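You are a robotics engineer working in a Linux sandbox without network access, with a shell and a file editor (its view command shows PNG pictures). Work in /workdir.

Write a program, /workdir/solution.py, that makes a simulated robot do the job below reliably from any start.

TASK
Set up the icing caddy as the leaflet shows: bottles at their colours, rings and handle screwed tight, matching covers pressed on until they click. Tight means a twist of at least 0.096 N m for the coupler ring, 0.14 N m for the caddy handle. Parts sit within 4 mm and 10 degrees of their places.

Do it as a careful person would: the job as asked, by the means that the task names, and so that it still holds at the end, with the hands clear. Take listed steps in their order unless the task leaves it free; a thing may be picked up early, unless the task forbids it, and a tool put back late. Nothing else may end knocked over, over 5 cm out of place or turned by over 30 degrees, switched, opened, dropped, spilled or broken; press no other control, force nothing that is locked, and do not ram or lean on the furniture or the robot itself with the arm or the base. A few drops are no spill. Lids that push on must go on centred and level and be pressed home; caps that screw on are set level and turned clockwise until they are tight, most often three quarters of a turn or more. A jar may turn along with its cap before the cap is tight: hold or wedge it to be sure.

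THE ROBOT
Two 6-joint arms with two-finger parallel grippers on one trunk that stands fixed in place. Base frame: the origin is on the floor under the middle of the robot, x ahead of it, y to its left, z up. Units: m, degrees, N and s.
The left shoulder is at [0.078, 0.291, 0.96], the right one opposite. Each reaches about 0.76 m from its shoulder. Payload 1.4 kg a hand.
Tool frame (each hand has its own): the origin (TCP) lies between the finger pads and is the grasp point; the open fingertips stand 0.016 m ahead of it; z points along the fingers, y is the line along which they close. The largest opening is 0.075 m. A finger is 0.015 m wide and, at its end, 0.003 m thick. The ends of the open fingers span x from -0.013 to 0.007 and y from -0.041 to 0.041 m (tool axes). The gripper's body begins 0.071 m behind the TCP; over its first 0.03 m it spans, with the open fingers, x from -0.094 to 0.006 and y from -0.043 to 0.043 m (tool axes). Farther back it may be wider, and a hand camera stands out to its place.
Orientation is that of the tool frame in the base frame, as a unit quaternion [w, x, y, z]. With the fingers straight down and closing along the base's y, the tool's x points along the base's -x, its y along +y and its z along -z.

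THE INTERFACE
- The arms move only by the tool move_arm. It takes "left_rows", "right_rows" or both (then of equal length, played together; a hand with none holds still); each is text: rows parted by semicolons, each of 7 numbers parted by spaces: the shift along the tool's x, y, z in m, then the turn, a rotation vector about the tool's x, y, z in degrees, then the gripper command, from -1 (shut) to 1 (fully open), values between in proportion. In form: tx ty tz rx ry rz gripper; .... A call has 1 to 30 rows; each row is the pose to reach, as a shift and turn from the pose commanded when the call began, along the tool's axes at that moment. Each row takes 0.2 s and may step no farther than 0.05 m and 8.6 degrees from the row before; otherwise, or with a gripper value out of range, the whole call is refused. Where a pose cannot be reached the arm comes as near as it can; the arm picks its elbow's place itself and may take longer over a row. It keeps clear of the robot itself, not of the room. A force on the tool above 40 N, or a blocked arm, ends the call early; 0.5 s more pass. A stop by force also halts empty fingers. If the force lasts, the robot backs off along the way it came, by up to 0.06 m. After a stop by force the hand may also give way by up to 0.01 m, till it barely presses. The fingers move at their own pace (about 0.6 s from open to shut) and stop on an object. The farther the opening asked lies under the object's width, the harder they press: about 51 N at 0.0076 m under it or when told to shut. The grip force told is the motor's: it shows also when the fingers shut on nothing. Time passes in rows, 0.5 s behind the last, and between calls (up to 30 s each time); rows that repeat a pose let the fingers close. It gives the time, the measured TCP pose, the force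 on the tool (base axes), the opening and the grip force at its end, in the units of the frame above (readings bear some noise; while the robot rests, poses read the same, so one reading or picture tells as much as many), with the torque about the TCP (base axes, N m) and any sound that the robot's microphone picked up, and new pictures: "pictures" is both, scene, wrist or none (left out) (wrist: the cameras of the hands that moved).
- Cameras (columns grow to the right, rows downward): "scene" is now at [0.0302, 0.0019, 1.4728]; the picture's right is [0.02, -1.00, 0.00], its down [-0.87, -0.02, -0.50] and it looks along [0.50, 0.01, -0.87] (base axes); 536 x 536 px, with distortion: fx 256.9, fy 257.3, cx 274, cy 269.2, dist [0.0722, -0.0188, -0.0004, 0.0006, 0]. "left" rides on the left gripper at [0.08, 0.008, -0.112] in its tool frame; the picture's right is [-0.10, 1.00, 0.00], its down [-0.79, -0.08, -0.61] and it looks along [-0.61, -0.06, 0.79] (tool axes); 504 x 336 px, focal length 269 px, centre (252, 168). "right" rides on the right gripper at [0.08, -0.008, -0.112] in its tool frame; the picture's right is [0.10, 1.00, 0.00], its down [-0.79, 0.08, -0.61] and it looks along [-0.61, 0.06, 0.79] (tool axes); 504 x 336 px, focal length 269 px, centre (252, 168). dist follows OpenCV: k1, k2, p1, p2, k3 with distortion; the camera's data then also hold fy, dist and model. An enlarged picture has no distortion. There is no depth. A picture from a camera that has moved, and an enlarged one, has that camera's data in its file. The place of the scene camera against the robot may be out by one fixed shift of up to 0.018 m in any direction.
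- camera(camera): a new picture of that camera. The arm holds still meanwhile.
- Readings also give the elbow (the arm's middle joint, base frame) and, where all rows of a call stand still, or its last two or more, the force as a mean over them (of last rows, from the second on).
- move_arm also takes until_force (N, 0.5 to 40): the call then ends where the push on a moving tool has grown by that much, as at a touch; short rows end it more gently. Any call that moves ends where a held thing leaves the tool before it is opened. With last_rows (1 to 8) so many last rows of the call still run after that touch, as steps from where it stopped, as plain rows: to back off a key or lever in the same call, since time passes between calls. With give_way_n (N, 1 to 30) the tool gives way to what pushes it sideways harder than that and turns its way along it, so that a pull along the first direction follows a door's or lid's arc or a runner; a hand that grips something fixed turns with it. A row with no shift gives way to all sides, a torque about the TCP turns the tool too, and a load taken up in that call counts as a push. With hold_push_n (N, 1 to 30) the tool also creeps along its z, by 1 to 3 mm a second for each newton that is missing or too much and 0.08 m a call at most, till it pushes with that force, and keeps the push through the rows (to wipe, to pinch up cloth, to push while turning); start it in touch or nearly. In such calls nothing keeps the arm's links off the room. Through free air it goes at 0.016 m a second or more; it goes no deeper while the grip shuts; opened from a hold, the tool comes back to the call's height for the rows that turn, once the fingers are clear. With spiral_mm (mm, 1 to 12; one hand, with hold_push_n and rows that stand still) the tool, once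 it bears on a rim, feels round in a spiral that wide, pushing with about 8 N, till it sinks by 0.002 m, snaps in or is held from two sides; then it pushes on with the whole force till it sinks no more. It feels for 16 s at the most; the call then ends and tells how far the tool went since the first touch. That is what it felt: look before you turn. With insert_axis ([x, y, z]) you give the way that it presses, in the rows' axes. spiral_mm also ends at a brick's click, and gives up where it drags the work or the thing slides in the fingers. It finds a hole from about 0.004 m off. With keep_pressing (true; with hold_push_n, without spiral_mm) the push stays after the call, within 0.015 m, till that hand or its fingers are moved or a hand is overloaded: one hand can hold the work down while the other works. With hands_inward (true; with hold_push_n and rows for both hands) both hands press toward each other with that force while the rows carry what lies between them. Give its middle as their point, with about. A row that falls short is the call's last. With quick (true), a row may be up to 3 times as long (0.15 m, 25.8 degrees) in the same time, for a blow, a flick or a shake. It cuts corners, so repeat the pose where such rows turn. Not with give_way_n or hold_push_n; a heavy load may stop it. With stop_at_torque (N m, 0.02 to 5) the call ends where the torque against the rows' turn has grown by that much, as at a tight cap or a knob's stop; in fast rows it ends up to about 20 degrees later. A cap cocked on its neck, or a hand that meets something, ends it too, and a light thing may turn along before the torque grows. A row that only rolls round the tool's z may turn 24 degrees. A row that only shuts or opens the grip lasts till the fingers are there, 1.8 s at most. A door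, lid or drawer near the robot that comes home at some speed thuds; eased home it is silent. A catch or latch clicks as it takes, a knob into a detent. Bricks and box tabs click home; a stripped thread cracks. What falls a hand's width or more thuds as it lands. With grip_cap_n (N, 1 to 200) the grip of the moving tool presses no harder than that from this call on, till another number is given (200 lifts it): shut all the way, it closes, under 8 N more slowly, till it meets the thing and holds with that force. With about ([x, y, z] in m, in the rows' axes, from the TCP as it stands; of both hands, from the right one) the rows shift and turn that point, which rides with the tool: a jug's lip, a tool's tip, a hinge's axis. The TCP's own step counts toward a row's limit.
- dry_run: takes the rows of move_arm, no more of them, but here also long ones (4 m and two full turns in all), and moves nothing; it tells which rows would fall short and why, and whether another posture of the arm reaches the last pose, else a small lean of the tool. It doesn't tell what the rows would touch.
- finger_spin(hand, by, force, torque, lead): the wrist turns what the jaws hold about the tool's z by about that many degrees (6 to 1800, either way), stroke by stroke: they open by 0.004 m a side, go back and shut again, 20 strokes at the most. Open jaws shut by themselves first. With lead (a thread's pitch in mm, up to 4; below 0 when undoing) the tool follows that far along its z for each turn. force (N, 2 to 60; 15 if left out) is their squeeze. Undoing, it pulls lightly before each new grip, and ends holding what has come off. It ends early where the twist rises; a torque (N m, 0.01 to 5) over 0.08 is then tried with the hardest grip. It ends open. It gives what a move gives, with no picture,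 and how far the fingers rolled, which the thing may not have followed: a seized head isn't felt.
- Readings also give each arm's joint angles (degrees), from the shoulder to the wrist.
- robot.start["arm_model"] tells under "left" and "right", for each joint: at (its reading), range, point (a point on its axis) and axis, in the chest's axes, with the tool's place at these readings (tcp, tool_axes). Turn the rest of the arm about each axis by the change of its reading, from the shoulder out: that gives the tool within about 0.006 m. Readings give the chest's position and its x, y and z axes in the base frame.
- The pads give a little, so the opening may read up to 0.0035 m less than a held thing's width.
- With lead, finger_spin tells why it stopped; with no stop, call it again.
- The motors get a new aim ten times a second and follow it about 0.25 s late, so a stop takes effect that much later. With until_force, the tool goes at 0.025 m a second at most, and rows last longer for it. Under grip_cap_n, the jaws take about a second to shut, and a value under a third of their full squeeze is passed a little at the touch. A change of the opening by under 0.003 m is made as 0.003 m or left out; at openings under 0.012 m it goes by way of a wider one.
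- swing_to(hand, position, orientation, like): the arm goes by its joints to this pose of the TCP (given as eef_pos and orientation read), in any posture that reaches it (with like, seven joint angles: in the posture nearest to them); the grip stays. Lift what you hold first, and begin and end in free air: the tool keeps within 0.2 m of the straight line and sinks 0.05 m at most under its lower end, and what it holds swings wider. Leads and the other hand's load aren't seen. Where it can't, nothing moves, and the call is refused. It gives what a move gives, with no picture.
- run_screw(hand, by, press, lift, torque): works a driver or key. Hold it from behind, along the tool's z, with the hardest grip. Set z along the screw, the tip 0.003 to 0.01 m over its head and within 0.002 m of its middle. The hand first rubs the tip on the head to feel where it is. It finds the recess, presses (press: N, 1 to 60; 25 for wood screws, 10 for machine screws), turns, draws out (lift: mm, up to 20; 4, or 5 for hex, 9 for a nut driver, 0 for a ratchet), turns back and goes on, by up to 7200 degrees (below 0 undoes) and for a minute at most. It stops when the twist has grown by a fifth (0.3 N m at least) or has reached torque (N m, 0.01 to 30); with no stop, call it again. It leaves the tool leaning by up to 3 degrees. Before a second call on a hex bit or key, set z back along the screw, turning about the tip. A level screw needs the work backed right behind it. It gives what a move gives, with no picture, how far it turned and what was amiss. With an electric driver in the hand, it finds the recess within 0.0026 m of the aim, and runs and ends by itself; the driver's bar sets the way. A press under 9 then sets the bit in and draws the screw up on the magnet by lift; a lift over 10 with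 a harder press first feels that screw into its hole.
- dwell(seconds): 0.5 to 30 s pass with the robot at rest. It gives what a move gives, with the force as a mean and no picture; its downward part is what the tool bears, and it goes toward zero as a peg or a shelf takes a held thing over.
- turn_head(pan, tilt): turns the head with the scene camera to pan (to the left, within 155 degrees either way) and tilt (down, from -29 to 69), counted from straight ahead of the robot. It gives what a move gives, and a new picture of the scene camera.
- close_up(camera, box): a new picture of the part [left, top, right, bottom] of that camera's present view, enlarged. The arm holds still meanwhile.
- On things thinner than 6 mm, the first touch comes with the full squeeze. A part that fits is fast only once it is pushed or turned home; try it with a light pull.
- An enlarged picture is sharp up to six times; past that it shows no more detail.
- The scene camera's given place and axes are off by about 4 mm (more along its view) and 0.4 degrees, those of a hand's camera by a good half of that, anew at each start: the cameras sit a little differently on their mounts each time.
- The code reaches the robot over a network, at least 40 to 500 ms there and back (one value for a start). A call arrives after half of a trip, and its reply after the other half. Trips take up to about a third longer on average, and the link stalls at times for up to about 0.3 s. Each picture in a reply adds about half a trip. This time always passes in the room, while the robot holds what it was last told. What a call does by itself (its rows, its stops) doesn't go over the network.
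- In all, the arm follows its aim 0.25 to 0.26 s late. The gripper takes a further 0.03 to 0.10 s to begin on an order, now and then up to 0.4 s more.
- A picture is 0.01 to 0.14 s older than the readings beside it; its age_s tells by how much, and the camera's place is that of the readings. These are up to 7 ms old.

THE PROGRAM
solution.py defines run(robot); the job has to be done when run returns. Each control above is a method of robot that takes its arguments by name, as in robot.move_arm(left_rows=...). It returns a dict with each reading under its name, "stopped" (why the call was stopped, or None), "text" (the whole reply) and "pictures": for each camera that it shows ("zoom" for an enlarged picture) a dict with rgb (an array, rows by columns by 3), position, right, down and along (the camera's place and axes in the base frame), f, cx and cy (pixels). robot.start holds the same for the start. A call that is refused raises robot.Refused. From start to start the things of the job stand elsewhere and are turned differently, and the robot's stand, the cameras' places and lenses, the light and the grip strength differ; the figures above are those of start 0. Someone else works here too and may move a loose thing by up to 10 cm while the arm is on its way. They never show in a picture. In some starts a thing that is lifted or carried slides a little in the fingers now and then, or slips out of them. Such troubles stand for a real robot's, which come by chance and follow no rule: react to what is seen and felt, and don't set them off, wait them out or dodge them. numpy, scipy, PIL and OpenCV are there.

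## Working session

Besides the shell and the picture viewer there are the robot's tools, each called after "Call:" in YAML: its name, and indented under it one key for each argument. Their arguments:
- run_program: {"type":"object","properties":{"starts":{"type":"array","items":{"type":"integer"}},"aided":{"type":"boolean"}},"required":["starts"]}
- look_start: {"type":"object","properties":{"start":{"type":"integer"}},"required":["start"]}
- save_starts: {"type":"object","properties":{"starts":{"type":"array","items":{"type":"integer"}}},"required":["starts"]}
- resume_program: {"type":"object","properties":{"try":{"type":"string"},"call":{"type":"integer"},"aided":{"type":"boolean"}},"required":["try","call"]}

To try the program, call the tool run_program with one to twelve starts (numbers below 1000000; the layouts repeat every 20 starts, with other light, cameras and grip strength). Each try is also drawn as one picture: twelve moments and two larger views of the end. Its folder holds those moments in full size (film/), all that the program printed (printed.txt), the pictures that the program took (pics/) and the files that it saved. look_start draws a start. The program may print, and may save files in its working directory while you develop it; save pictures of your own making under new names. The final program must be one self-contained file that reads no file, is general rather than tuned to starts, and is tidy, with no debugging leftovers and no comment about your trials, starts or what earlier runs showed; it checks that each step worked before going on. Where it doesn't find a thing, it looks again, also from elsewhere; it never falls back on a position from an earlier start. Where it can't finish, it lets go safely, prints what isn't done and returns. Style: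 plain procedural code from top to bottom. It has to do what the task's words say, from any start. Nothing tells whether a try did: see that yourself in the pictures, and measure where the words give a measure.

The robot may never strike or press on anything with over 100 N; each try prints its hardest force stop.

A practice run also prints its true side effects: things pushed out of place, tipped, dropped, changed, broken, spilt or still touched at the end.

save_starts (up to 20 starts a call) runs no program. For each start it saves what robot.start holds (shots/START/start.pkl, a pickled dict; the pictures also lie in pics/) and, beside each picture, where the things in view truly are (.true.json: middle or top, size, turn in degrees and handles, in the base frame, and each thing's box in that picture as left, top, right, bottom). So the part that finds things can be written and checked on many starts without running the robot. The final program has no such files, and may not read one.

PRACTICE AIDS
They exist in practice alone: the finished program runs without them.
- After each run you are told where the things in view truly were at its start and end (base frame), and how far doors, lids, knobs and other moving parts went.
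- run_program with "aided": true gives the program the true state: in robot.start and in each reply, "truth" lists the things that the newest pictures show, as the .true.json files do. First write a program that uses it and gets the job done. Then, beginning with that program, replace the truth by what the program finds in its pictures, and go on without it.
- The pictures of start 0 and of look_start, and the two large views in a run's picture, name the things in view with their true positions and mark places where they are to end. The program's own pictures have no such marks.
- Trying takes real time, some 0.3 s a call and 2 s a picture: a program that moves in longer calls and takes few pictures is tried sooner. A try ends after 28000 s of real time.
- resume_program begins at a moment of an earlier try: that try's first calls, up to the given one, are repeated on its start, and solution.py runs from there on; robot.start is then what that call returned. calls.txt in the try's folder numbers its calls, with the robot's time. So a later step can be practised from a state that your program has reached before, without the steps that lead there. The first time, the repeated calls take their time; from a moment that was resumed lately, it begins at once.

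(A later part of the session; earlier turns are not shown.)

View /workdir/tmp/v410.png

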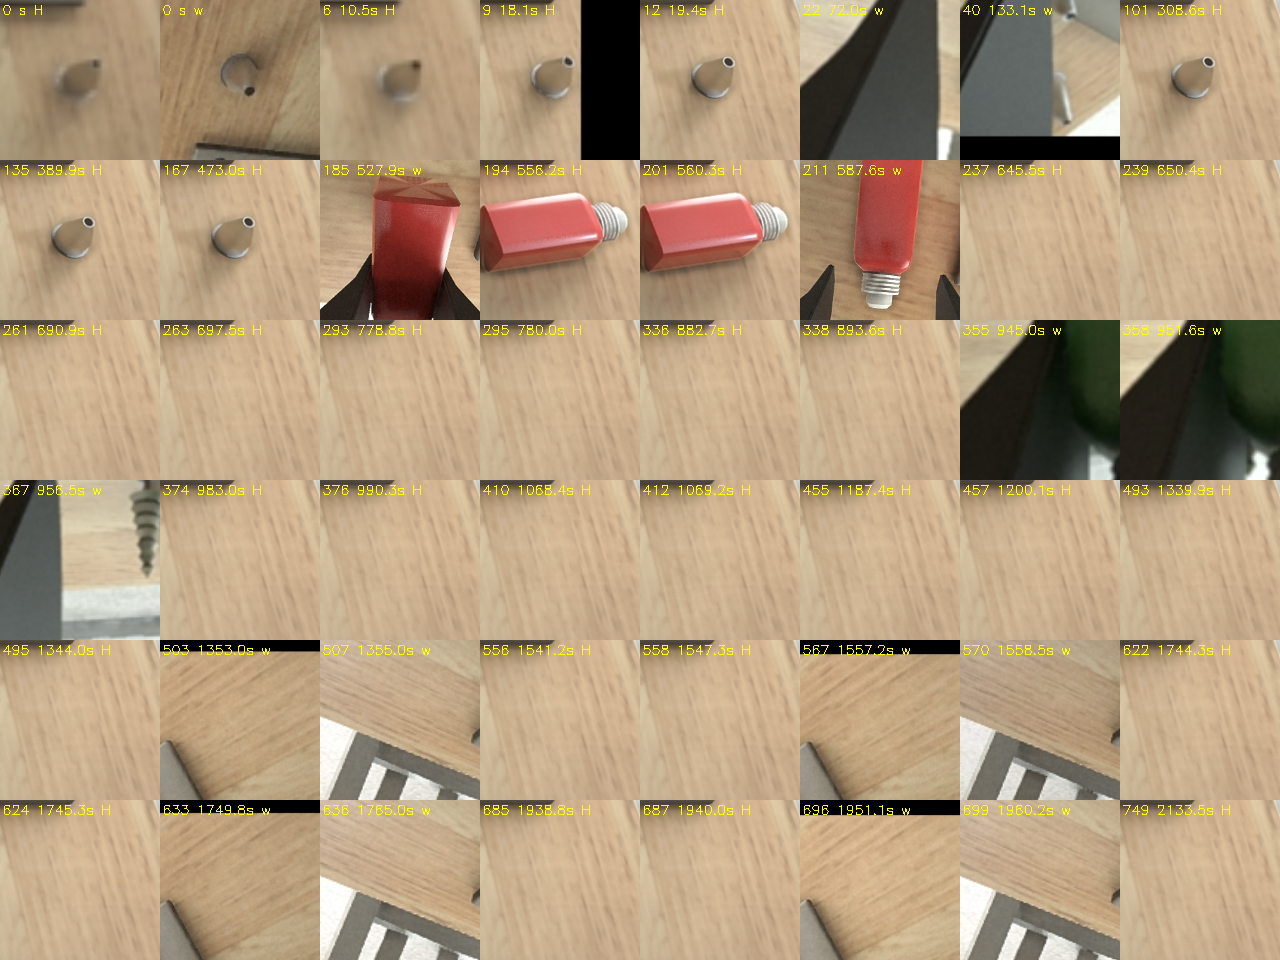

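```bash
cd /workdir && cat my/src/h_find.py && cat my/src/g_look.py && cat my/t_all.py my/t_pic.py
```

```text
# ---------------------------------------------------------------- finding the things on the table

COLOURS = ("red", "yellow", "green", "blue")
# Hue and its spread in degrees, the range of saturation, the range of brightness against the tray's.
PAINTS = {"red": (0, 14, 0.42, 1, 0.2, 9), "yellow": (50, 14, 0.53, 1, 0.2, 9), "green": (130, 35, 0.27, 1, 0.2, 9),
          "blue": (212, 25, 0.4, 1, 0.2, 9), "handle": (8, 17, 0.15, 0.7, 0, 0.95),
          "brush": (0, 181, -1, 0.45, 0, 0.62), "ring": (0, 181, -1, 2, 0, 0.8), "tip": (0, 181, -1, 2, 0, 9)}
# The tilts in degrees at which a part comes to rest.
RESTS = {"bottle": (0, 52, 64, 77, 90), "handle": (0, 82, 87, 93), "cover": (0, 90, 180), "ring": (0, 90, 180),
         "brush": (0, 90), "tip": (0, 108)}
TWO_FACED = ("ring", "cover")
FOUND = 0.38
COMPASS = in_plane(np.arange(0, 360, 30) * DEG, np.full(12, np.pi / 2))


def over(fixture, points, inset):
    local = apply(inverse(fixture.pose), points)
    return (abs(local[..., :2]) < fixture.shape.corners.max(0)[:2] - inset).all(-1)


def ground(points, inset=0):
    """The height of what lies under the points: the table, the tray or the caddy."""
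    return (state.table + TRAY_HEIGHT * over(state.tray, points, inset)
            + CADDY_HEIGHT * over(state.caddy, points, max(inset, 0)))


def on_table(point, inset=0):
    local = apply(inverse(state.tray.pose), point)
    return -0.27 < local[0] < 0.37 and abs(local[1]) < 0.38 - inset


def settle(shape, frame, way=UP):
    """Moves the frame along the given way till the shape rests on the ground. A foot on the tray's rim is on top."""
    upright, foot = abs(frame[2, 2]) > 0.995, shape.edges[:, 0].max()
    for _ in range(2):
        points = apply(frame, shape.edges[:, :3])
        under = ground(frame[:3, 3], 2 * MM - foot) if upright else ground(points, 3 * MM)
        frame = shifted(frame, way / way[2] * (under - points[:, 2]).max())
    return frame


def silhouette(picture, pieces, frame, grow=0):
    mask = np.zeros(picture.lab.shape[:2], np.uint8)
    for piece in pieces:
        pixels = np.clip(project(picture, apply(frame, piece)) - 0.5, -9000, 9000)
        cv2.fillConvexPoly(mask, cv2.convexHull(np.int32(pixels * 16)), 1, shift=4)
    return (cv2.dilate if grow > 0 else cv2.erode)(mask, np.ones((3, 3)), iterations=abs(grow)) > 0


def note_white(picture):
    """Takes the tray's grey as the measure of this camera's colours."""
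    bare = silhouette(picture, TRAY.pieces, state.tray.pose) & ~silhouette(picture, CADDY.pieces, state.caddy.pose)
    if bare.mean() > 0.04:
        state.white[picture.camera] = np.median(picture.rgb[bare], axis=0)


def painted(picture, paint):
    centre, spread, dull, vivid, dark, bright = PAINTS[paint]
    white = state.white.get(picture.camera, state.white["scene"])
    hue, saturation, value = cv2.split(cv2.cvtColor(picture.rgb / white, cv2.COLOR_RGB2HSV))
    return ((abs((hue - centre + 180) % 360 - 180) < spread) & (dull < saturation) & (saturation < vivid)
            & (dark < value) & (value < bright))


def find_tray(picture):
    """Finds the tray under the caddy, and with it the brush's holder and the handle's peg."""
    centre, prior = state.caddy.pose[:3, 3] - UP * CADDY_HEIGHT, doubt([5, 5, 0.01], [0.01, 0.01, 1])
    frames = [pose(centre, turn(UP * yaw * DEG)) for yaw in np.arange(-12, 12.1, 0.5)]
    frame = fit([picture], TRAY, best_scans(picture, TRAY, frames, 0.08, 1)[0], prior).pose
    starts = [spun(shifted(frame, [x * MM, 0, 0]), yaw * DEG) for x in range(-6, 7, 2) for yaw in (-0.5, 0, 0.5)]
    fits = [fit([picture], TRAY, frame, prior, 2 * MM, start=start) for start in starts]
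    state.tray.pose = max(fits, key=lambda one: one.support).pose
    state.holder.pose, state.peg.pose = state.tray.pose @ pose([HOLDER_PLACE, PEG_PLACE])


def find_fixtures():
    """Finds the tray and the leaflet, and reads the colour of each socket's label."""
    caddy = state.caddy.pose
    wide = head_look(apply(caddy, [0.15, 0, 0]), 0.42)
    find_tray(wide)
    frames = [pose((caddy[0, 3] + x, caddy[1, 3], state.table), turn(UP * yaw * DEG) @ turn([0, 30 * DEG, 0]))
              for x in (0.2, 0.24, 0.28) for yaw in range(-20, 21)]
    fits = [fit([wide], LEAFLET, frame, doubt([20, 20, 1], [0.1, 2, 3]), 6 * MM, pivot=frame[:3, 3])
            for frame in best_scans(wide, LEAFLET, frames, 0.08, 6)]
    state.leaflet.pose = max(fits, key=lambda one: one.support).pose
    note_white(wide)
    labels = project(wide, apply(caddy, LABELS))
    shares = [sample(painted(wide, colour).astype(np.float32), labels) for colour in COLOURS]
    state.sockets = dict(zip(COLOURS, SOCKETS[linear_sum_assignment(shares, maximize=True)[1]]))


def rest_axes(kind):
    """The ways in which a part may stand or lie."""
    count = int(150 * SHAPES[kind].size ** 0.5)
    axes = []
    for tilt in RESTS[kind]:
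        rolls = range(0, 90, 15) if kind == "bottle" and not tilt else (0,)
        axes += [turn(UP * azimuth) @ turn([0, tilt * DEG, 0]) @ turn(UP * roll * DEG) for roll in rolls
                 for azimuth in np.linspace(0, 2 * np.pi, count if tilt % 180 else 1, endpoint=False)]
    return np.array(axes)


def rest_doubt(part, frame, shift):
    """How far a part at rest may be from where it is expected. A round part has no spin to find."""
    upright = abs(frame[2, 2]) > 0.999
    tilt = 0.3 if upright else shift
    return (doubt([shift, shift, 1 if upright else shift / 3], 0)
            + doubt(0, [tilt, tilt, 8 if part.kind == "bottle" else 0.1], frame[:3, :3]))


def screens(*but):
    """What may hide a part; the tray is lowered a little so that it does not hide the foot of what stands on it."""
    return (hulls_of([one for one in everything(*but) if one.kind not in ("tray", "stand", "peg")])
            + placed(TRAY.hulls, shifted(state.tray.pose, -2.5 * MM * UP)))


def judge(picture, part, frame, shift=8):
    """Fits the part to the picture, starting at the frame, and marks it for its edges and its paint."""
    shape, eye = part.shape, picture.pose[:3, 3]
    found = fit([picture], shape, frame, rest_doubt(part, frame, shift), 5 * MM, screens(part))
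    found.pose = settle(shape, found.pose, found.pivot - eye)
    middle = apply(found.pose, shape.middle)
    found.seen = found.count / len(outline(shape, found.pose, eye))
    misses = sum(kind == part.kind and norm(point - middle) < 12 * MM for kind, point in state.misses[-6:])
    found.mark = found.support * min(found.seen / 0.6, 1) * 0.8 ** misses
    if part.kind == "tip":
        found.mark *= np.interp(abs(tilt_of(found.pose) / DEG - np.array(RESTS["tip"])).min(), [2, 6], [1, 0.8])
    if part.kind == "ring" and tilt_of(found.pose) > 45 * DEG:
        found.mark *= 0.85
    if part.colour or part.kind in ("handle", "brush"):
        mask, body = painted(picture, part.colour or part.kind), silhouette(picture, shape.pieces[:1], found.pose)
        halo = silhouette(picture, shape.pieces, found.pose, 7) & ~silhouette(picture, shape.pieces, found.pose, 3)
        found.mark *= min(mask[body].sum() / (0.6 * body.sum() + 1), 1) * (1 - mask[halo].sum() / (halo.sum() + 1))
    return found


def flipped(part, frame):
    return frame @ pose(2 * part.shape.middle, turn([np.pi, 0, 0]))


def lookalikes(part, frame):
    """Poses that look much like the given one: end for end, on an edge instead of a side, or a little aside."""
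    if part.kind in TWO_FACED:
        return [flipped(part, frame)]
    if part.kind == "brush":
        aside = 3 * MM * np.cross(UP, frame[:3, 2])
        return [state.holder.pose] + [shifted(frame, sign * aside) for sign in (1, -1) if aside.any()]
    return [spun(frame, 45 * DEG)] if part.kind == "bottle" and tilt_of(frame) > 30 * DEG else []


def best_rival(picture, part, found, margin):
    """The fit as found, unless a lookalike is better by the margin."""
    rivals = [judge(picture, part, frame) for frame in lookalikes(part, found.pose)]
    return max([found] + rivals, key=lambda one: one.mark + margin * (one is found))


def unexplained(picture, part):
    """The pixels that no known thing accounts for."""
    taken = np.zeros(picture.lab.shape[:2], bool)
    for one in everything(part):
        if one.kind not in ("tray", "stand", "holder") and (one.kind, part.kind) != ("leaflet", "bottle"):
            taken |= silhouette(picture, one.shape.pieces, one.pose, 2)
    rim = np.zeros(taken.shape, np.uint8)
    for pixel in visible_edges(picture, TRAY, state.tray.pose, [])[1]:
        cv2.circle(rim, pixel.astype(int), 3, 1, -1)
    return ~taken & (rim == 0)


def guesses(picture, part, spots, radius):
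    """Scores and frames of the part's best outlines round each of the spots."""
    shape, eye = part.shape, picture.pose[:3, 3]
    free = unexplained(picture, part)
    mask = painted(picture, part.colour or part.kind) & free
    near_paint = cv2.dilate(mask.astype(np.float32), np.ones((5, 5))) if part.kind != "ring" else 1
    field = edge_field(picture, 1.5) * np.float32(free * (0.35 + 0.65 * near_paint))[..., None]
    axes, results = rest_axes(part.kind), []
    for spot in spots:
        scale = picture.f / norm(spot - eye)
        left, top = np.maximum(project(picture, spot + UP * shape.size / 2) - radius * scale, 0).astype(int)
        area = mask[top:, left:][:int(2 * radius * scale), :int(2 * radius * scale)].sum() / scale ** 2
        if area < min(0.45 * shape.size, 0.025 if part.colour else 0.011) ** 2:
            continue
        frames = pose(spot - axes @ shape.middle, axes)
        frames[:, 2, 3] += ground(spot) - apply(frames, shape.corners)[..., 2].min(1)
        results += [scan(picture, field, shape, frame, radius) for frame in frames]
    return [(score, picture, frame) for score, frame in results]


def search(part, pictures):
    """Looks for a part all over the table, leaving out what is known to be something else."""
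    spots = np.mgrid[-0.24:0.42:0.08, -0.36:0.37:0.08, -0.03:0:1].reshape(3, -1).T + state.caddy.pose[:3, 3]
    offsets = np.array([abs(project(picture, spots) / picture.lab.shape[1::-1] - 0.5).max(1) for picture in pictures])
    results = []
    for index, picture in enumerate(pictures):
        results += guesses(picture, part, spots[(offsets.argmin(0) == index) & (offsets[index] < 0.55)], 0.045)
    best, tried = Record(mark=0), np.full((1, 6), np.inf)
    for _, picture, frame in sorted(results, key=lambda r: -r[0]):
        middle = apply(frame, part.shape.middle)
        key = np.r_[middle / part.shape.size * 3, frame[:3, 2] * 5]
        if on_table(middle) and len(tried) <= 24 and norm(tried - key).min() > 1:
            tried = np.vstack([tried, key])
            found = judge(picture, part, settle(part.shape, frame, middle - picture.pose[:3, 3]))
            if found.mark > 0.7 * best.mark:
                best = max(best, best_rival(picture, part, found, 0), key=lambda one: one.mark)
    return best


def track_caddy(picture, screen=()):
    """Follows the caddy, with all that sits in it, if it has been pushed."""
    before, others = state.caddy.pose, screens(state.caddy) + list(screen)
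    prior = doubt([5, 5, 0.01], [0.01, 0.01, 3])
    found = fit([picture], CADDY, before, prior, 5 * MM, others)
    if found.support < 0.45:
        frames = best_scans(picture, CADDY, [spun(before, yaw * DEG) for yaw in range(-30, 31, 3)], 0.11, 3)
        found = max([found] + [fit([picture], CADDY, frame, prior) for frame in frames], key=lambda one: one.support)
    say("  caddy", round(found.support, 2), found.count, (found.pose - before)[:3, 3] / MM, round(turn_vector(found.pose[:3, :3] @ before[:3, :3].T)[2] / DEG, 2))
    if found.support > 0.45:
        state.caddy.pose, change = found.pose, found.pose @ inverse(before)
        for part in state.parts:
            if part.seat:
                part.pose, part.seat.pose = change @ part.pose, change @ part.seat.pose


def tiles():
    return [state.caddy.pose[:3, 3] + [x, y, 0] for x in (-0.12, 0.16) for y in (-0.27, 0, 0.27)]


def survey():
    """Checks in the head camera that each loose part is where it was, and looks for those that are not."""
    for arm in state.arms:
        park(arm)
    before = state.caddy.pose[:3, 3]
    track_caddy(head_look(before, 0.15))
    if norm(state.caddy.pose[:3, 3] - before) > 5 * MM:
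        find_tray(head_look(before + [0.15, 0, 0], 0.42))
    picture_of = functools.cache(lambda index: head_look(tiles()[index], 0.2))
    missing = []
    for part in state.parts:
        if part.seat or part.perched:
            continue
        if part.pose is None:
            missing.append((part, None))
            continue
        picture = picture_of(norm(tiles() - apply(part.pose, part.shape.middle)).argmin())
        found = best_rival(picture, part, judge(picture, part, part.pose), 0.12)
        if found.mark > FOUND:
            part.pose = found.pose
        else:
            say("check", name(part), round(found.mark, 2), round(found.seen, 2))
            faint = found.mark > 0.2 or found.support > 0.55 or found.seen < 0.4
            missing.append((part, part.pose if faint else None))
    for part, _ in missing:
        part.pose = None
    for part, faint in missing:
        found = search(part, [picture_of(index) for index in range(len(tiles()))])
        part.pose = found.pose if found.mark > FOUND + 0.1 * (faint is not None) else faint
        say("search", name(part), round(found.mark, 2), part.pose is not None and (part.pose[:3, 3], tilt_of(part.pose) // DEG))


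def look_around(part):
    """Looks for a part with the hand cameras, from several places over the table."""
    best = Record(mark=0)
    for spot in tiles():
        arm, other = state.arms if spot[1] > 0 else state.arms[::-1]
        for joints in views_of(arm, spot - UP * 30 * MM, 2):
            park(other)
            travel(arm, joints)
            best = max(best, search(part, [hand_look(arm, spot - UP * 30 * MM, 0.17)]), key=lambda one: one.mark)
            say("around", name(part), round(best.mark, 2))
            if best.mark > 0.6:
                return best.pose
    if best.mark < FOUND:
        raise Trouble(f"the {name(part)} was not found")
    return best.pose


# ---------------------------------------------------------------- looking, and learning the arms' errors

def zoom_box(lens, frame, point, half):
    """The part of a camera's view that holds a ball round the point."""
    local = apply(inverse(frame), point)
    size = np.array(lens["rgb"].shape[1::-1])
    centre = local[:2] / local[2] * lens["f"] + [lens["cx"], lens["cy"]]
    reach = np.clip(half * lens["f"] * norm(local) / local[2] ** 2, size.min() / 12, size.min() / 2) * size / size.min()
    centre = np.clip(centre, reach, size - reach)
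    return [int(value) for value in np.r_[centre - reach, centre + reach]]


def head_look(point, half):
    box = zoom_box(state.head, state.head_error @ camera_pose(state.head), point, half)
    data = state.robot.close_up(camera="scene", box=box)["pictures"]["zoom"]
    blockers = sum(map(hand_hulls, state.arms), [])
    return make_picture(data, state.head_error @ camera_pose(data), "scene", blockers)


def hand_look(arm, point, half):
    box = zoom_box(arm.lens, true_camera(arm, arm.motors, arm.model), point, half)
    data = state.robot.close_up(camera=arm.side, box=box)["pictures"]["zoom"]
    arm.motors = solve(arm.sign, camera_pose(data) @ inverse(arm.mount))[0]
    return make_picture(data, true_camera(arm, arm.motors, arm.model), arm.side, hand_hulls(arm))


def hulls_of(things):
    return sum((placed(one.shape.hulls, one.pose) for one in things), [])


def level(frame):
    return pose(frame[:3, 3], turn(between(frame[:3, 2], UP)) @ frame[:3, :3])


def find_caddy():
    """Finds the caddy with the head camera, and sets that camera's pose right by it."""
    for pan in (0, 15, -15):
        state.head = state.robot.turn_head(pan=pan, tilt=55)["pictures"]["scene"]
        state.head_error = np.eye(4)
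        wide = head_look(np.array([0.5, 0.5 * np.tan(pan * DEG), 0.8]), 0.3)
        frames = [pose((x, y, 0.8), turn(UP * yaw * DEG)) for x in np.arange(0.3, 0.75, 0.1)
                  for y in np.arange(-0.3, 0.35, 0.1) for yaw in range(-32, 33, 4)]
        fits = [fit([wide], CADDY, frame, doubt(20, 1)) for frame in best_scans(wide, CADDY, frames, 0.06, 4, 2)]
        found = max(fits, key=lambda one: one.support)
        found = fit([head_look(found.pivot, 0.12)], CADDY, found.pose, doubt(10, 1))
        if found.support > 0.5:
            state.caddy.pose = level(found.pose)
            state.head_error = state.caddy.pose @ inverse(found.pose)
            state.table = found.pose[2, 3] - CADDY_HEIGHT - TRAY_HEIGHT
            return
    raise Trouble("the caddy was not found")


def views_of(arm, target, count):
    """Joint angles, as unlike as may be, from which the hand camera sees all round the target."""
    low, high = np.array([[-15, -20, 45, -20, 32, -95], [75, 55, 125, 75, 148, 95]]) * DEG
    joints = np.random.default_rng(1).uniform(low, high, (80000, 6))
    tools = forward(arm.sign, joints)
    cameras = tools @ arm.mount
    x, y, z = apply(inverse(cameras), target[None])[:, 0].T
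    in_view = (abs(x / z) < 0.4) & (abs(y / z + 0.18) < 0.18) & (abs(z - 0.32) < 0.1)
    from_above = unit(cameras[:, :3, 3] - target)[:, 2] > 0.5
    joints = joints[in_view & from_above & (tools[:, 2, 3] > target[2] + 0.17)]
    joints = joints[room_at(arm, joints, everything()) > 20 * MM]
    chosen = [joints[norm(joints - np.median(joints, axis=0)).argmin()]] if len(joints) else []
    while len(chosen) < min(count, len(joints)):
        chosen.append(joints[norm((joints[:, None] - np.array(chosen)) * [2, 1.5, 1.5, 1, 1, 1]).min(1).argmax()])
    return chosen


def learn(arm):
    """Fits the arm's error model to all its sightings of the caddy."""
    motors, seen, expected, weights = (np.array(column) for column in zip(*arm.sightings))

    def misfit(scaled):
        error = expected[:, 0] @ inverse(true_camera(arm, motors, scaled * MODEL_DOUBT)) @ expected[:, 1]
        change = np.column_stack([(error - seen)[:, :3, 3], turn_vector(error[:, :3, :3] @ seen[:, :3, :3].mT)])
        return np.r_[(weights @ change[..., None]).ravel(), scaled]

    arm.model = least_squares(misfit, arm.model / MODEL_DOUBT, loss="soft_l1", f_scale=2).x * MODEL_DOUBT


def sight_caddy(arm):
    caddy = state.caddy.pose
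    picture = hand_look(arm, caddy[:3, 3], 0.12 if arm.sightings else 0.16)
    eye, look = picture.pose[:3, 3], unit(caddy[:3, 3] - picture.pose[:3, 3])
    frames = [turned(caddy, look * roll * DEG, eye) for roll in range(-8, 9, 2)]
    others = screens(state.caddy)
    fits = [fit([picture], CADDY, frame, doubt(20, 5), 6 * MM, others, frame[:3, 3])
            for frame in best_scans(picture, CADDY, frames, 0.05, 2, 4) + [caddy]]
    found = max(fits, key=lambda one: one.support)
    if found.support > 0.45 and found.count > 120:
        weights = inverse(np.linalg.cholesky(found.doubt + doubt(0.3, 0.05)))
        arm.sightings.append((arm.motors, found.pose, [picture.pose, caddy], weights))
        learn(arm)
        note_white(picture)


def calibrate(arm):
    arm.sightings = []
    views = views_of(arm, state.caddy.pose[:3, 3], 18)
    while views and len(arm.sightings) < 12:
        nearest = norm(np.array(views[:12 - len(arm.sightings)]) - joints_of(arm)).argmin() if arm.sightings else 0
        travel(arm, views.pop(nearest))
        sight_caddy(arm)
    park(arm)
    if len(arm.sightings) < 6:
        raise Trouble(f"the {arm.side} hand's camera does not find the caddy")


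# t_all.py ORDER RUNS : the first survey, offline, against the truth
import sys; sys.path.insert(0,'/workdir/my')
from t_find import *
ns['say']=lambda *a: None
order=sys.argv[1].split(',')
for run in sys.argv[2:]:
    L,pics=ready(run); T=truths(L); W=to_world(ns,L); out=[]; state.misses=[]
    for p in state.parts:
        if p.kind in order: p.pose=None
    for p in sorted((p for p in state.parts if p.kind in order),key=lambda p:order.index(p.kind)):
        f=search(p,pics)
        if f.mark==0: out.append(p.kind[:2]+' none'); continue
        mid=apply(inverse(W),apply(f.pose,p.shape.middle)); t=min((t for t in T if t['name'].endswith(p.kind)),key=lambda t:norm(mid-t['centre']),default=dict(centre=mid,tilt=np.degrees(tilt_of(f.pose))))
        d=norm(mid-t['centre'])*1e3; bad=d>8 or abs(t['tilt']-np.degrees(tilt_of(f.pose)))>25
        out.append(f"{p.kind[:2]}{f.mark*100:.0f}"+(f" BAD({d:.0f}mm,{np.degrees(tilt_of(f.pose)):.0f}/{t['tilt']}@{mid[0]*1e3:.0f},{mid[1]*1e3:.0f})" if bad else ''))
        if f.mark>FOUND: p.pose=f.pose
    print(run[1:].replace('_start',':'),*out,flush=True)
import sys; sys.path.insert(0,'/workdir/my')
from t_plan import *
import os,re
ns['say']=lambda *a: None; ns['note']=lambda *a: None
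_L={}
def log(run):
    if run not in _L: _L.clear(); _L[run]=pickle.load(open(f'/workdir/runs/{run}/log.pkl','rb'))
    return _L[run]
def data(run,n):
    v=dict(log(run)[n][2]['pictures']['zoom']); v['rgb']=cv2.imdecode(v['rgb'],1); return v
def head_pic(run,n):
    v=data(run,n); return make_picture(v,state.head_error@camera_pose(v),'scene',[])
def hand_pic(run,n,label='part'):
    P,B,F=pickle.load(open(f'/workdir/runs/{run}/dbg/{n:04d}_{label}.pkl','rb'))
    return make_picture(data(run,n),P,log(run)[n][1]['camera'],B),F
def heads(run,a,b): return [n for n in range(a,b+1) if log(run)[n][0]=='close_up' and log(run)[n][1]['camera']=='scene']
def cks(run): return sorted(int(f[:-4]) for f in os.listdir(f'/workdir/runs/{run}/ck'))
def draw(picture,items,scale=1.0):
    im=cv2.resize((np.clip(picture.rgb,0,1)**0.8*255).astype(np.uint8)[...,::-1],None,fx=scale,fy=scale,interpolation=cv2.INTER_CUBIC)
    for (shape,frame),col in zip(items,[(255,0,255),(255,255,0),(0,255,0),(0,0,255)]*5):
        for u,v in (visible_edges(picture,shape,frame,[])[1]*scale).astype(int): im[max(v-1,0):v+1,max(u-1,0):u+1]=col
    return im
```

```bash
cd /workdir && cat my/src/d_vision.py && sed -n 1,215p my/src/i_plan.py | grep -vE '^\s*(say|note)\('
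```

```text
# ---------------------------------------------------------------- pictures and edge fitting

def project(picture, points):
    local = (points - picture.pose[:3, 3]) @ picture.pose[:3, :3]
    return local[..., :2] / np.maximum(local[..., 2:], 1e-3) * picture.f + picture.centre


def inside(picture, pixels, border=3):
    height, width = picture.lab.shape[:2]
    return (pixels > border).all(-1) & (pixels < [width - border, height - border]).all(-1)


def sample(image, pixels):
    grid = pixels.reshape(-1, pixels.shape[-2], 2).astype(np.float32) - 0.5
    values = cv2.remap(image, grid, None, cv2.INTER_LINEAR, borderMode=cv2.BORDER_REPLICATE)
    return values.reshape(pixels.shape[:-1] + image.shape[2:])


def make_picture(data, frame, camera, blockers):
    rgb = cv2.GaussianBlur(data["rgb"].astype(np.float32) / 255, (0, 0), 0.7)
    return Record(rgb=rgb, lab=cv2.cvtColor(rgb, cv2.COLOR_RGB2Lab), pose=frame, f=data["f"],
                  centre=np.array([data["cx"], data["cy"]]), camera=camera, blockers=blockers)


def placed(hulls, frame):
    return [planes @ inverse(frame) for planes in hulls]


def hidden(hulls, eye, points, slack=0.4 * MM):
    """Which points lie behind or in one of the convex hulls, seen from the eye."""
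    out = np.zeros(len(points), bool)
    for planes in hulls:
        far = points @ planes[:, :3].T + planes[:, 3] + slack
        near = planes[:, :3] @ eye + planes[:, 3] + slack
        share = near / (near - far + 1e-12)
        enter = np.where(near > 0, share, 0).max(1)
        leave = np.where(far > 0, share, 1).min(1)
        out |= (enter < leave) & ~((near > 0) & (far > 0)).any(1)
    return out


def outline(shape, frame, eye):
    """The edge samples of a shape that face the eye, in the shape's frame."""
    eye = apply(inverse(frame), eye)
    edges = shape.edges
    first, second = (((eye - edges[:, :3]) * edges[:, k:k + 3]).sum(1) > 0 for k in (6, 9))
    edges = edges[(first != second) | (first & (edges[:, 12] > 0))]
    return edges[~hidden(shape.hulls, eye, edges[:, :3])]


def visible_edges(picture, shape, frame, others):
    """Points of the outline that the picture shows, with their pixels and the normals there."""
    eye = picture.pose[:3, 3]
    edges = outline(shape, frame, eye)
    points = apply(frame, edges[:, :3])
    pixels = project(picture, points)
    along = project(picture, points + edges[:, 3:6] @ frame[:3, :3].T * MM) - pixels
    keep = inside(picture, pixels) & (norm(along) > 0.25 * picture.f * MM / norm(points - eye))
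    keep[keep] = ~hidden(picture.blockers + list(others), eye, points[keep], -0.3 * MM)
    cells = np.round(pixels[keep] * norm(points[:1] - eye).sum() / picture.f / (1.5 * MM)) @ [1, 1j]
    keep = np.flatnonzero(keep)[np.unique(cells, return_index=True)[1]]
    return edges[keep, :3], pixels[keep], unit(along[keep])[:, ::-1] * [1, -1]


def find_edges(picture, pixels, normals, reach):
    """Along each normal, the offset in pixels to the likeliest colour edge, and that edge's strength."""
    steps = np.arange(-np.ceil(reach) - 1, np.ceil(reach) + 1.1, 0.5)
    lines = pixels[:, None] + steps[:, None] * normals[:, None]
    across = normals[:, None, ::-1] * [1, -1]
    profile = sum(sample(picture.lab, lines + k * across) for k in (-1.5, 0, 1.5)) / 3
    slope = norm(profile[:, 2:] - profile[:, :-2])
    before, here, after = slope[:, :-2], slope[:, 1:-1], slope[:, 2:]
    merit = ((here >= before) & (here > after)) * here / (here + 3) * np.exp(-0.5 * (steps[2:-2] / reach) ** 2)
    row, best = np.arange(len(pixels)), merit.argmax(1)
    before, here, after = before[row, best], here[row, best], after[row, best]
    offset = steps[2:-2][best] + 0.25 * (before - after) / np.minimum(before - 2 * here + after, -1e-6)
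    return np.clip(offset, -reach - 1, reach + 1), np.where(merit[row, best] > 0, here, 0)


def edge_terms(picture, shape, frame, pivot, reach, others):
    """Normal equations for a shift of the shape and a turn about the pivot, and how well its edges lie."""
    local, pixels, normals = visible_edges(picture, shape, frame, others)
    if len(local) < 6:
        return np.zeros((6, 6)), np.zeros(6), np.zeros(0)
    points = apply(frame, local)
    depth = (points - picture.pose[:3, 3]) @ picture.pose[:3, 2]
    scale = picture.f / np.median(depth)
    reach = max(reach * scale, 1.5)
    offset, strength = find_edges(picture, pixels, normals, reach)
    slant = -((pixels - picture.centre) * normals).sum(1)
    push = np.column_stack([normals * picture.f, slant]) / depth[:, None] @ picture.pose[:3, :3].T
    rows = np.column_stack([push, np.cross(points - pivot, push)])
    trust = np.clip((strength - 0.5) / 1.5, 0, 1)
    spread = max(reach / 3, 0.5)
    weight = trust / (1 + (offset / spread) ** 2) / (2 * spread) ** 2
    support = strength / (strength + 1.5) * np.exp(-0.5 * (offset / max(0.5 * MM * scale, 0.7)) ** 2)
    return rows.T @ (rows * weight[:, None]), rows.T @ (offset * weight), support


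def doubt(shift, tilt, axes=np.eye(3)):
    """Covariance of a pose from standard deviations in mm and degrees along the given axes."""
    deviation = np.r_[np.broadcast_to(shift, 3) * MM, np.broadcast_to(tilt, 3) * DEG]
    basis = np.kron(np.eye(2), axes)
    return basis @ np.diag(deviation ** 2) @ basis.T


def fit(pictures, shape, frame, prior, reach=4 * MM, others=(), pivot=None, start=None):
    """Moves the shape from the expected frame, within the prior, till its edges lie on those in the pictures."""
    pivot = apply(frame, shape.middle) if pivot is None else pivot
    anchor = apply(inverse(frame), pivot)
    stiffness = np.linalg.inv(prior)
    current = frame if start is None else start
    while True:
        centre = apply(current, anchor)
        change = np.r_[centre - pivot, turn_vector(current[:3, :3] @ frame[:3, :3].T)]
        terms = [edge_terms(picture, shape, current, centre, reach, others) for picture in pictures]
        information = sum(term[0] for term in terms)
        if reach < 0.45 * MM:
            break
        step = np.linalg.solve(information + stiffness, sum(term[1] for term in terms) - stiffness @ change)
        current = shifted(turned(current, step[3:], centre), step[:3])
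        reach *= 0.75
    support = np.concatenate([term[2] for term in terms])
    return Record(pose=current, pivot=centre, count=len(support), support=support.sum() / (len(support) + 3),
                  doubt=np.linalg.inv(information + stiffness))


def onto_level(picture, pixels, height):
    """Where the rays through the pixels meet a level plane."""
    rays = np.concatenate([(pixels - picture.centre) / picture.f, np.ones_like(pixels[..., :1])], -1)
    rays = rays @ picture.pose[:3, :3].T
    return picture.pose[:3, 3] + rays * (height - picture.pose[2, 3]) / np.minimum(rays[..., 2:], -1e-3)


def edge_field(picture, blur):
    """Edge directions at twice their angle, so that light to dark and dark to light count alike."""
    gx, gy = (cv2.Sobel(picture.lab, cv2.CV_32F, *order, scale=1 / 8) for order in ((1, 0), (0, 1)))
    field = np.dstack([(gx * gx - gy * gy).sum(2), 2 * (gx * gy).sum(2)])
    return cv2.GaussianBlur(field / ((gx * gx + gy * gy).sum(2, keepdims=True) + 1.5 ** 2), (0, 0), blur)


def doubled(normals):
    return np.column_stack([normals[:, 0] ** 2 - normals[:, 1] ** 2, 2 * normals.prod(1)])


def scan(picture, field, shape, frame, radius, others=()):
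    """Slides the shape's outline over the picture: how well it lies at best, and the frame shifted there."""
    pixels, normals = visible_edges(picture, shape, frame, others)[1:]
    if len(pixels) < 12:
        return 0.0, frame
    corner = pixels.min(0).astype(int)
    column, row = (pixels - corner).astype(int).T
    stamp = np.zeros((row.max() + 1, column.max() + 1, 2), np.float32)
    np.add.at(stamp, (row, column), doubled(normals))
    middle = apply(frame, shape.middle)
    slide = int(radius * picture.f / norm(middle - picture.pose[:3, 3])) + 1
    crop = np.float32([[1, 0, slide - corner[0]], [0, 1, slide - corner[1]]])
    size = (stamp.shape[1] + 2 * slide, stamp.shape[0] + 2 * slide)
    window = cv2.warpAffine(field, crop, size, None, cv2.INTER_NEAREST)
    _, score, _, peak = cv2.minMaxLoc(cv2.matchTemplate(window, stamp, cv2.TM_CCORR))
    found = onto_level(picture, project(picture, middle) + np.array(peak) - slide, middle[2])
    return score / (len(pixels) + 5), shifted(frame, found - middle)


def best_scans(picture, shape, frames, radius, count, blur=1.5, others=()):
    field = edge_field(picture, blur)
    results = sorted((scan(picture, field, shape, frame, radius, others) for frame in frames), key=lambda r: -r[0])
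    return [frame for _, frame in results[:count]]

# ---------------------------------------------------------------- choosing grips

# Where a part is taken, in mm: height on its axis, width there, the pad's point that lies on the axis
# (ahead of the TCP); then the grip's cost, and whether it serves to fit the part or only to move it about.
HOLDS = {"brush": [(58, 9.6, 4, 0, True), (58, 9.6, 15, 1.5, True), (70, 9.6, 15, 2, True)],
         "bottle": [(50, 41, 5, 0, True), (62, 41, 8, 0.7, True), (35, 41, 4, 0.7, False),
                    (18, 41, 9, 2.5, False), (92, 28.4, 6, 3, False)],
         "tip": [(13.5, 23.6, 8, 0, True), (12, 23.6, 12, 1.5, True), (9, 24.5, 13.5, 2.5, False)],
         "ring": [(10, 37.4, 10, 0, True), (6, 37.4, 10, 1, False)],
         "cover": [(27, 31, 3, 0, True), (27, 31, 8, 0.4, True), (27, 31, 12, 1.5, True),
                   (11, 31, 9, 2, False)],
         "handle": [(150, 30.6, 4, 0, True), (150, 30.6, 9, 0.7, True), (95, 15, 8, 0, False), (95, 15, 12, 1, False)]}
SPINS = pose(axes=turn(np.outer(np.arange(0, 360, 15) * DEG, UP)))
PLAY, SKEW_PLAY = 11 * MM, 12 * MM
LIFT = 35 * MM * UP
NEVER = 1e3


@functools.cache
def grips_for(kind):
    """The tool's poses in the part's frame; the fingers come at any angle in a plane through its axis."""
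    shape, grips = SHAPES[kind], []

    def add(axes, height, width, depth, cost, fitting):
        tool = pose(UP * height * MM - axes @ [0.5 * MM, 0, depth * MM], axes)
        back = 32 * MM - apply(inverse(tool), shape.corners)[:, 2].min()
        grips.append(Record(tool=tool, width=width * MM, cost=cost, fitting=fitting, back=min(back, 0.11),
                            flat=kind == "bottle" and width > 40))

    for height, width, depth, cost, fitting in HOLDS[kind]:
        for angle in range(-160, 161, 10):
            awkward = min((abs(angle) - 35) ** 2 / 1000, 1.2) + 0.7 * (angle < 0)
            add(hand_axes(0, angle * DEG), height, width, depth, cost + awkward, fitting and abs(angle) <= 70)
    if kind == "cover":
        for angle, spin, depth in itertools.product((90, -90), (0, 5, 10), (5, 11)):
            add(turn(UP * spin * DEG) @ turn([angle * DEG, 0, 0]), 20, 40, depth, 1 + depth / 10, False)
    itself = [thing(kind, shape, np.eye(4))]
    return [grip for grip in grips
            if gaps(apply(grip.tool[None], hand_skin(grip.width)), itself, floor=False).min() > -1.5 * MM]


def backed(tools, distance):
    return tools @ pose(-np.multiply.outer(distance, UP))


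def stances(arm, grips, frame, onward, things=None):
    """The cost of each grip at each spin round a part; without things only reach and the ground count."""
    tools = frame @ SPINS @ np.array([grip.tool for grip in grips])[:, None]
    square = np.arange(len(SPINS)) % (len(SPINS) // 4) == 0
    widths = np.array([grip.width for grip in grips])
    downward = (tools[..., 2, 2] < -0.25) & ((abs(tools[..., 2, 1]) < 0.55) | (widths[:, None] <= 0))
    rows, columns = np.nonzero(downward & np.array([square | (not grip.flat) for grip in grips]))
    here = tools[rows, columns]
    ways = np.stack([here, shifted(here, onward), backed(here, np.array([grip.back for grip in grips])[rows])])
    joints, margin = joints_for(arm, ways)
    margin = margin.min(0)
    cost = (2 * np.exp(-margin / (6 * DEG)) + 0.3 * (joints[0, :, 5] / (90 * DEG)) ** 2
            + 0.5 * (joints[0, :, 4] / (60 * DEG) - 1.5) ** 2 + 4 * here[:, 2, 1] ** 2)
    room = np.where(margin > 3 * DEG, FAR, -FAR)
    for width in np.unique(widths):
        which = np.flatnonzero((widths[rows] == width) & (room > 0))
        skin = hand_skin(width + PLAY)
        heights = here[which, 2, :3] @ skin.T + here[which, 2, 3:] - 0.02 * norm(skin)
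        over_ground = heights.min(1) - (ground(frame[:3, 3]) if things is None else state.table)
        room[which] = np.where(over_ground > 0, over_ground, -FAR)
        which = which[over_ground > 0]
        if things is not None and len(which):
            room[which] = things_room(arm, ways[:, which], joints[:, which], width + PLAY, things)
    costs = np.full(tools.shape[:2], NEVER)
    costs[rows, columns] = np.where(room > -5 * MM, cost + 2.5 * np.exp(-room / (2 * MM)), NEVER)
    return costs, tools


def things_room(arm, ways, joints, opening, things):
    """The clearance on the way in and out. Fixed things must stay clear; loose ones may be brushed at a cost."""
    loose = [one for one in things if one.kind in SHAPES and one.seat is None]
    fixed = [one for one in things if not any(one is other for other in loose)]
    tools = np.concatenate([ways, pose((ways[:1, :, :3, 3] + ways[2:, :, :3, 3]) / 2, ways[0, :, :3, :3])])
    firm, soft = (hand_room(tools.reshape(-1, 4, 4), opening, group).reshape(4, -1).min(0) for group in (fixed, loose))
    firm = np.minimum(firm, arm_room(arm, joints.reshape(-1, 6), things).reshape(3, -1).min(0))
    return np.where(firm > 0.5 * MM, np.minimum(firm, soft), -FAR)


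def free_frames(part, tilts=None):
    """Poses on free ground in which the part could be put down, standing or lying, or at the given tilts."""
    things = [one for one in everything(part) if one.kind != "tray"]
    grid = np.mgrid[-0.22:0.2:0.02, -0.33:0.34:0.02, 0:1].reshape(3, -1).T + state.caddy.pose[:3, 3]
    grid[:, 2] = ground(grid)
    frames = []
    for tilt in tilts or {"tip": (0, 108), "handle": (86.5,), "brush": (90,)}.get(part.kind, (0, 90)):
        radius = part.shape.size if tilt else part.shape.corners[:, 0].max()
        rim = in_plane(np.linspace(0, 2 * np.pi, 16), np.full(16, np.pi / 2))
        even = (ground(grid[:, None] + rim * (radius + 5 * MM)) == grid[:, 2:]).all(1)
        around = grid[:, None] + np.vstack([rim * radius, rim * (radius + 25 * MM), rim * radius / 2]) + UP * 10 * MM
        room = np.where(even, gaps(around, things, floor=False).min(1), -1)
        for _ in range(8):
            spot = grid[(room - 0.02 * abs(grid[:, 0] - 0.36)).argmax()]
            if room.max() < -12 * MM:
                break
            room[norm(grid - spot) < 0.09] = -1
            for azimuth in range(0, 360, 30) if tilt else (0, 30, 60) if part.kind == "bottle" else (0,):
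                axes = turn(UP * azimuth * DEG) @ turn([0, tilt * DEG, 0])
                frames.append(settle(part.shape, pose(spot - axes @ part.shape.middle, axes)))
    return frames


def free_turns(arm, grips, part, frame):
    """For each grip and spin, how far the hand can go clockwise round the part from there."""
    near = [Record(tool=grip.tool, width=grip.width + 3 * MM, back=5 * MM, flat=False) for grip in grips]
    free = stances(arm, near, frame, 5 * MM * UP, everything(part))[0] < 2.2
    steps = np.cumprod([np.roll(free, k, axis=1) for k in range(len(SPINS))], axis=0).sum(0)
    return (steps - 1) * 2 * np.pi / len(SPINS)


def view_room(arm, tools, point):
    """How far the hand and the forearm stay from the head camera's line of sight to the point."""
    eye = (state.head_error @ camera_pose(state.head))[:3, 3]
    elbow, end = links(arm.sign, joints_for(arm, tools)[0])[1:3]
    forearm = np.linspace(elbow, end, 8, axis=1) + arm.model[18:]
    wrist = apply(tools, np.array([[-TOOL_OFFSET, 0, -TOOL_LENGTH]]))
    hand, limb = (norm(np.cross(points - eye, unit(point - eye))).min(1)
                  for points in (apply(tools, hand_skin(30 * MM)), np.concatenate([forearm, wrist], 1)))
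    return np.minimum(hand, limb - 50 * MM)


def taking_costs(arm, grips, frame, things):
    """As stances, where a part lies. A lying part may also be taken askew by its sides, which turns it straight."""
    results = [stances(arm, grips, frame, LIFT, things)]
    if 60 * DEG < tilt_of(frame) < 120 * DEG:
        wide = [Record(**{**vars(grip), "width": grip.width + SKEW_PLAY}) for grip in grips]
        by_ends = np.array([[abs(grip.tool[2, 1]) > 0.7] for grip in grips])
        for skew in (-22 * DEG, 22 * DEG):
            pivot = apply(frame, UP * np.median([grip.tool[2, 3] for grip in grips]))
            costs, tools = stances(arm, wide, turned(frame, UP * skew, pivot), LIFT, things)
            results.append((costs + 3 + NEVER * by_ends, tools))
    return [np.concatenate(column, axis=1) for column in zip(*results)]


def fitting_costs(arm, grips, part, seat):
    """As stances, at the seat. The handle's foot has to stay in sight of the head camera."""
    costs, tools = stances(arm, grips, seat.pose, seat.lift * UP, everything(part))
    costs[[not grip.fitting for grip in grips]] = NEVER
    if part.kind == "handle":
        room = view_room(arm, tools[costs < NEVER], apply(seat.pose, UP * 20 * MM))
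        costs[costs < NEVER] += np.where(room > 18 * MM, 0, NEVER)
    return costs, tools


def failures(part, arm, grip):
    return sum(side == arm.side and tool[:3, 2] @ grip.tool[:3, 2] > 0.95 for side, tool in part.failed)


def plan(part, seat):
    """The first leg of the cheapest way to the seat, with stops on the table where the grip has to change, if any."""
    grips, things = grips_for(part.kind), everything(part)
    frames, exact = [part.pose, seat.pose], [True, True]

    def rate(index):
        results = [taking_costs(arm, grips, part.pose, things) if index == 0 else
                   fitting_costs(arm, grips, part, seat) if index == 1 else
                   stances(arm, grips, frames[index], LIFT, things if exact[index] else None) for arm in state.arms]
        return np.array([costs for costs, _ in results]), results[0][1]

    rated = [rate(0), rate(1)]
    if rated[1][0].min() >= NEVER:
        raise Trouble(f"there is no room to fit the {name(part)}")
    penalty = np.array([3 + grip.cost + 1.5 * failures(part, arm, grip) for arm in state.arms for grip in grips])
    while True:
        best = np.array([costs.min(2).ravel() for costs, _ in rated], np.float32)
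        legs = np.array([(row + penalty + best).min(1) for row in best])
        total, before = dijkstra(legs, indices=1, return_predecessors=True)
        path = [0]
        while path[-1] != 1:
            path.append(before[path[-1]])
        rough = [index for index in path if not exact[index]]
        if len(frames) == 2 and total[0] > 8 and (more := free_frames(part)):
            frames, exact = frames + more, exact + [False] * len(more)
            rated += [rate(index) for index in range(2, len(frames))]
        elif total[0] >= NEVER:
            return None
        elif rough:
            exact[rough[0]] = True
            rated[rough[0]] = rate(rough[0])
        else:
            break
    side, index = divmod((best[0] + penalty + best[path[1]]).argmin(), len(grips))
    pick, put = (rated[k][1][index, rated[k][0][side, index].argmin()] for k in path[:2])
    askew = rated[0][0][side, index].argmin() >= len(SPINS)
    return Record(arm=state.arms[side], grip=grips[index], pick=pick, put=put, frame=frames[path[1]],
                  last=path[1] == 1, play=SKEW_PLAY * askew)


def present_grip(arm):
    return Record(tool=inverse(arm.grip), width=arm.hold.width, back=arm.hold.back, flat=arm.hold.flat)


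def spare_place(arm):
    """The tool's pose and the part's, for putting the held part down as it lies in the fingers, at worst aslant."""
    grips = [present_grip(arm)]
    for tilts in (None, (70, 110), (45, 135), (20, 0, 180)):
        frames = free_frames(arm.held, tilts)
        for drop in np.array([0, 5, 10, 20]) * MM:
            raised = sorted((shifted(frame, UP * drop) for frame in frames),
                            key=lambda frame: stances(arm, grips, frame, LIFT)[0].min())
            for frame in raised[:20]:
                costs, tools = stances(arm, grips, frame, LIFT, everything())
                if costs.min() < 6:
                    return tools[0, costs.argmin()], frame
    raise Trouble(f"there is no place to put the {name(arm.held)} down")


# Stances for pushing, round the fingertips. A hand that is rolled far, to reach farther, keeps its fingers together.
PUSHERS = [Record(tool=backed(pose(axes=hand_axes(0, tilt * DEG) @ turn(UP * roll * DEG)), 16 * MM),
                  width=-10 * MM * (abs(roll) > 20), back=45 * MM, flat=False)
```

```bash
cd /workdir && ls runs/042_start410/pics | grep png | sort -n | head -30 | tr '\n' ' '; sed -n 1,20p runs/042_start410/calls.txt | tr '\n' ';'; echo; cat my/t_plan.py | head -40; grep -n "def camera_pose" -A6 my/src/*.py; grep -n "def everything" -A8 my/src/*.py; grep -n "def put_down" -A28 my/src/j_hand.py; grep -n "def thing" -A8 my/src/*.py
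```

```text
000_left.png 000_right.png 000_scene.png 006_scene.png 007_zoom.png 008_zoom.png 009_zoom.png 011_zoom.png 012_zoom.png 013_zoom.png 014_zoom.png 015_zoom.png 016_zoom.png 018_zoom.png 022_zoom.png 025_zoom.png 028_zoom.png 031_zoom.png 034_zoom.png 037_zoom.png 040_zoom.png 044_zoom.png 047_zoom.png 050_zoom.png 053_zoom.png 055_zoom.png 062_zoom.png 064_zoom.png 067_zoom.png 070_zoom.png 1 0.9 s swing_to;2 4.5 s move_arm;3 5.5 s swing_to;4 8.7 s move_arm;5 10.1 s turn_head;6 10.5 s close_up;7 14.7 s close_up;8 15.2 s close_up;9 18.1 s close_up;10 18.5 s close_up;11 18.9 s close_up;12 19.4 s close_up;13 19.8 s close_up;14 20.2 s close_up;15 20.7 s close_up;16 55.0 s move_arm;17 58.9 s move_arm;18 59.1 s close_up;19 64.3 s move_arm;20 64.6 s close_up;
import sys; sys.path.insert(0,'/workdir/my')
from dev import *
np.set_printoptions(precision=1,suppress=True,linewidth=200)
ns=load(); globals().update({k:v for k,v in ns.items() if not k.startswith('__')})
def restore(run,n):
    state.__dict__.update(pickle.load(open(f'/workdir/runs/{run}/ck/{n}.pkl','rb')))
    for p in state.parts: p.shape=SHAPES[p.kind]; p.rises=0; p.tries=getattr(p,"tries",0); p.shoves=getattr(p,"shoves",[]); p.clicked=False
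if __name__=='__main__':
    restore(sys.argv[1],sys.argv[2]); kind,colour=sys.argv[3:5]
    part=[p for p in state.parts if p.kind==kind and p.colour==colour][0]
    print(part.pose[:3,3]*1e3,part.pose[:3,2],'leaflet',state.leaflet.pose[:3,3]*1e3,np.degrees(turn_vector(state.leaflet.pose[:3,:3])))
    grips=grips_for(kind)
    for arm in state.arms:
        for label,things in (('free',None),('all',everything(part)),('no leaflet',everything(part,state.leaflet))):
            c,t=stances(arm,grips,part.pose,LIFT,things)
            print(arm.side,label,[(round(g.tool[2,3]*1e3),round(np.degrees(np.arctan2(g.tool[0,2],-g.tool[2,2]))),round(x,1)) for g,x in zip(grips,c.min(1)) if x<NEVER])
my/src/e_arm.py:103:def camera_pose(data):
my/src/e_arm.py-104-    axes = np.column_stack([data["right"], data["down"], data["along"]])
my/src/e_arm.py-105-    return pose(data["position"], Rotation.from_matrix(axes).as_matrix())
my/src/e_arm.py-106-
my/src/e_arm.py-107-
my/src/e_arm.py-108-def read_motors(reply, side):
my/src/e_arm.py-109-    """The joint readings, made finer by the tool's position, which is given with more digits."""
my/src/f_room.py:18:def everything(*but):
my/src/f_room.py-19-    """All things that stand still, but for the given ones."""
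my/src/f_room.py-20-    held = [arm.held for arm in state.arms]
my/src/f_room.py-21-    return [one for one in state.fixtures + state.parts
my/src/f_room.py-22-            if one.pose is not None and not any(one is other for other in held + list(but))]
my/src/f_room.py-23-
my/src/f_room.py-24-
my/src/f_room.py-25-def gaps(points, things, floor=True):
my/src/f_room.py-26-    """How far each point (poses by points by 3) stays from the table and the things, up to FAR."""
214:def put_down(arm, tool, frame):
215-    """Puts the held part on the ground, to be taken anew with another grip."""
216-    part = arm.held
217-    travel(arm, joints_for(arm, shifted(tool, LIFT))[0])
218-    picture = hand_look(arm, apply(held_pose(arm), part.shape.middle), part.shape.size + 15 * MM)
219-    sight_held(arm, picture)
220-    note(picture, [(part.shape, held_pose(arm))], "held")
221-    tool = settle(part.shape, aligned(held_pose(arm), frame, arm.hold.flat)) @ inverse(arm.grip)
222-    tool = off_ground(tool, arm.width, 0)
223-    with contextlib.suppress(Hindered):
224-        reach(arm, shifted(tool, UP * 6 * MM), 2 * MM)
225-        glide(arm, tool, 2 * MM, push=-UP * 0.8)
226-    say("  put", (tool_of(arm) - tool)[:3, 3] / MM)
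227-    let_go(arm)
228-    part.pose = settle(part.shape, part.pose)
229-
230-
231-# ---------------------------------------------------------------- fitting a part
232-
233-# Where a part is tried, from the place seen: along the camera's line of sight, which is the less sure, and across.
234-NUDGES = np.array([[0, 0], [-1.8, 0], [2, 0], [0, 1.3], [0, -1.3], [-3.3, 0], [3.6, 0]])
235-
236-
237-def joined(things):
238-    """Several things as one shape, in the world frame."""
239-    edges = [np.column_stack([apply(one.pose, one.shape.edges[:, :3]),
240-                              (one.shape.edges[:, 3:12].reshape(-1, 3) @ one.pose[:3, :3].T).reshape(-1, 9),
241-                              one.shape.edges[:, 12]]) for one in things]
242-    return Record(edges=np.vstack(edges), hulls=hulls_of(things))
my/src/f_room.py:9:def thing(kind, shape, frame=None, colour=None):
my/src/f_room.py-10-    return Record(kind=kind, shape=shape, pose=frame, colour=colour, seat=None, fast=False, perched=False,
my/src/f_room.py-11-                  clicked=False, failed=[], shoves=[], tries=0, rises=0)
my/src/f_room.py-12-
my/src/f_room.py-13-
my/src/f_room.py-14-def name(part):
my/src/f_room.py-15-    return f"{part.colour} {part.kind}" if part.colour else part.kind
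my/src/f_room.py-16-
my/src/f_room.py-17-
--
my/src/i_plan.py:74:def things_room(arm, ways, joints, opening, things):
my/src/i_plan.py-75-    """The clearance on the way in and out. Fixed things must stay clear; loose ones may be brushed at a cost."""
my/src/i_plan.py-76-    loose = [one for one in things if one.kind in SHAPES and one.seat is None]
my/src/i_plan.py-77-    fixed = [one for one in things if not any(one is other for other in loose)]
my/src/i_plan.py-78-    tools = np.concatenate([ways, pose((ways[:1, :, :3, 3] + ways[2:, :, :3, 3]) / 2, ways[0, :, :3, :3])])
my/src/i_plan.py-79-    firm, soft = (hand_room(tools.reshape(-1, 4, 4), opening, group).reshape(4, -1).min(0) for group in (fixed, loose))
my/src/i_plan.py-80-    firm = np.minimum(firm, arm_room(arm, joints.reshape(-1, 6), things).reshape(3, -1).min(0))
my/src/i_plan.py-81-    return np.where(firm > 0.5 * MM, np.minimum(firm, soft), -FAR)
my/src/i_plan.py-82-
```

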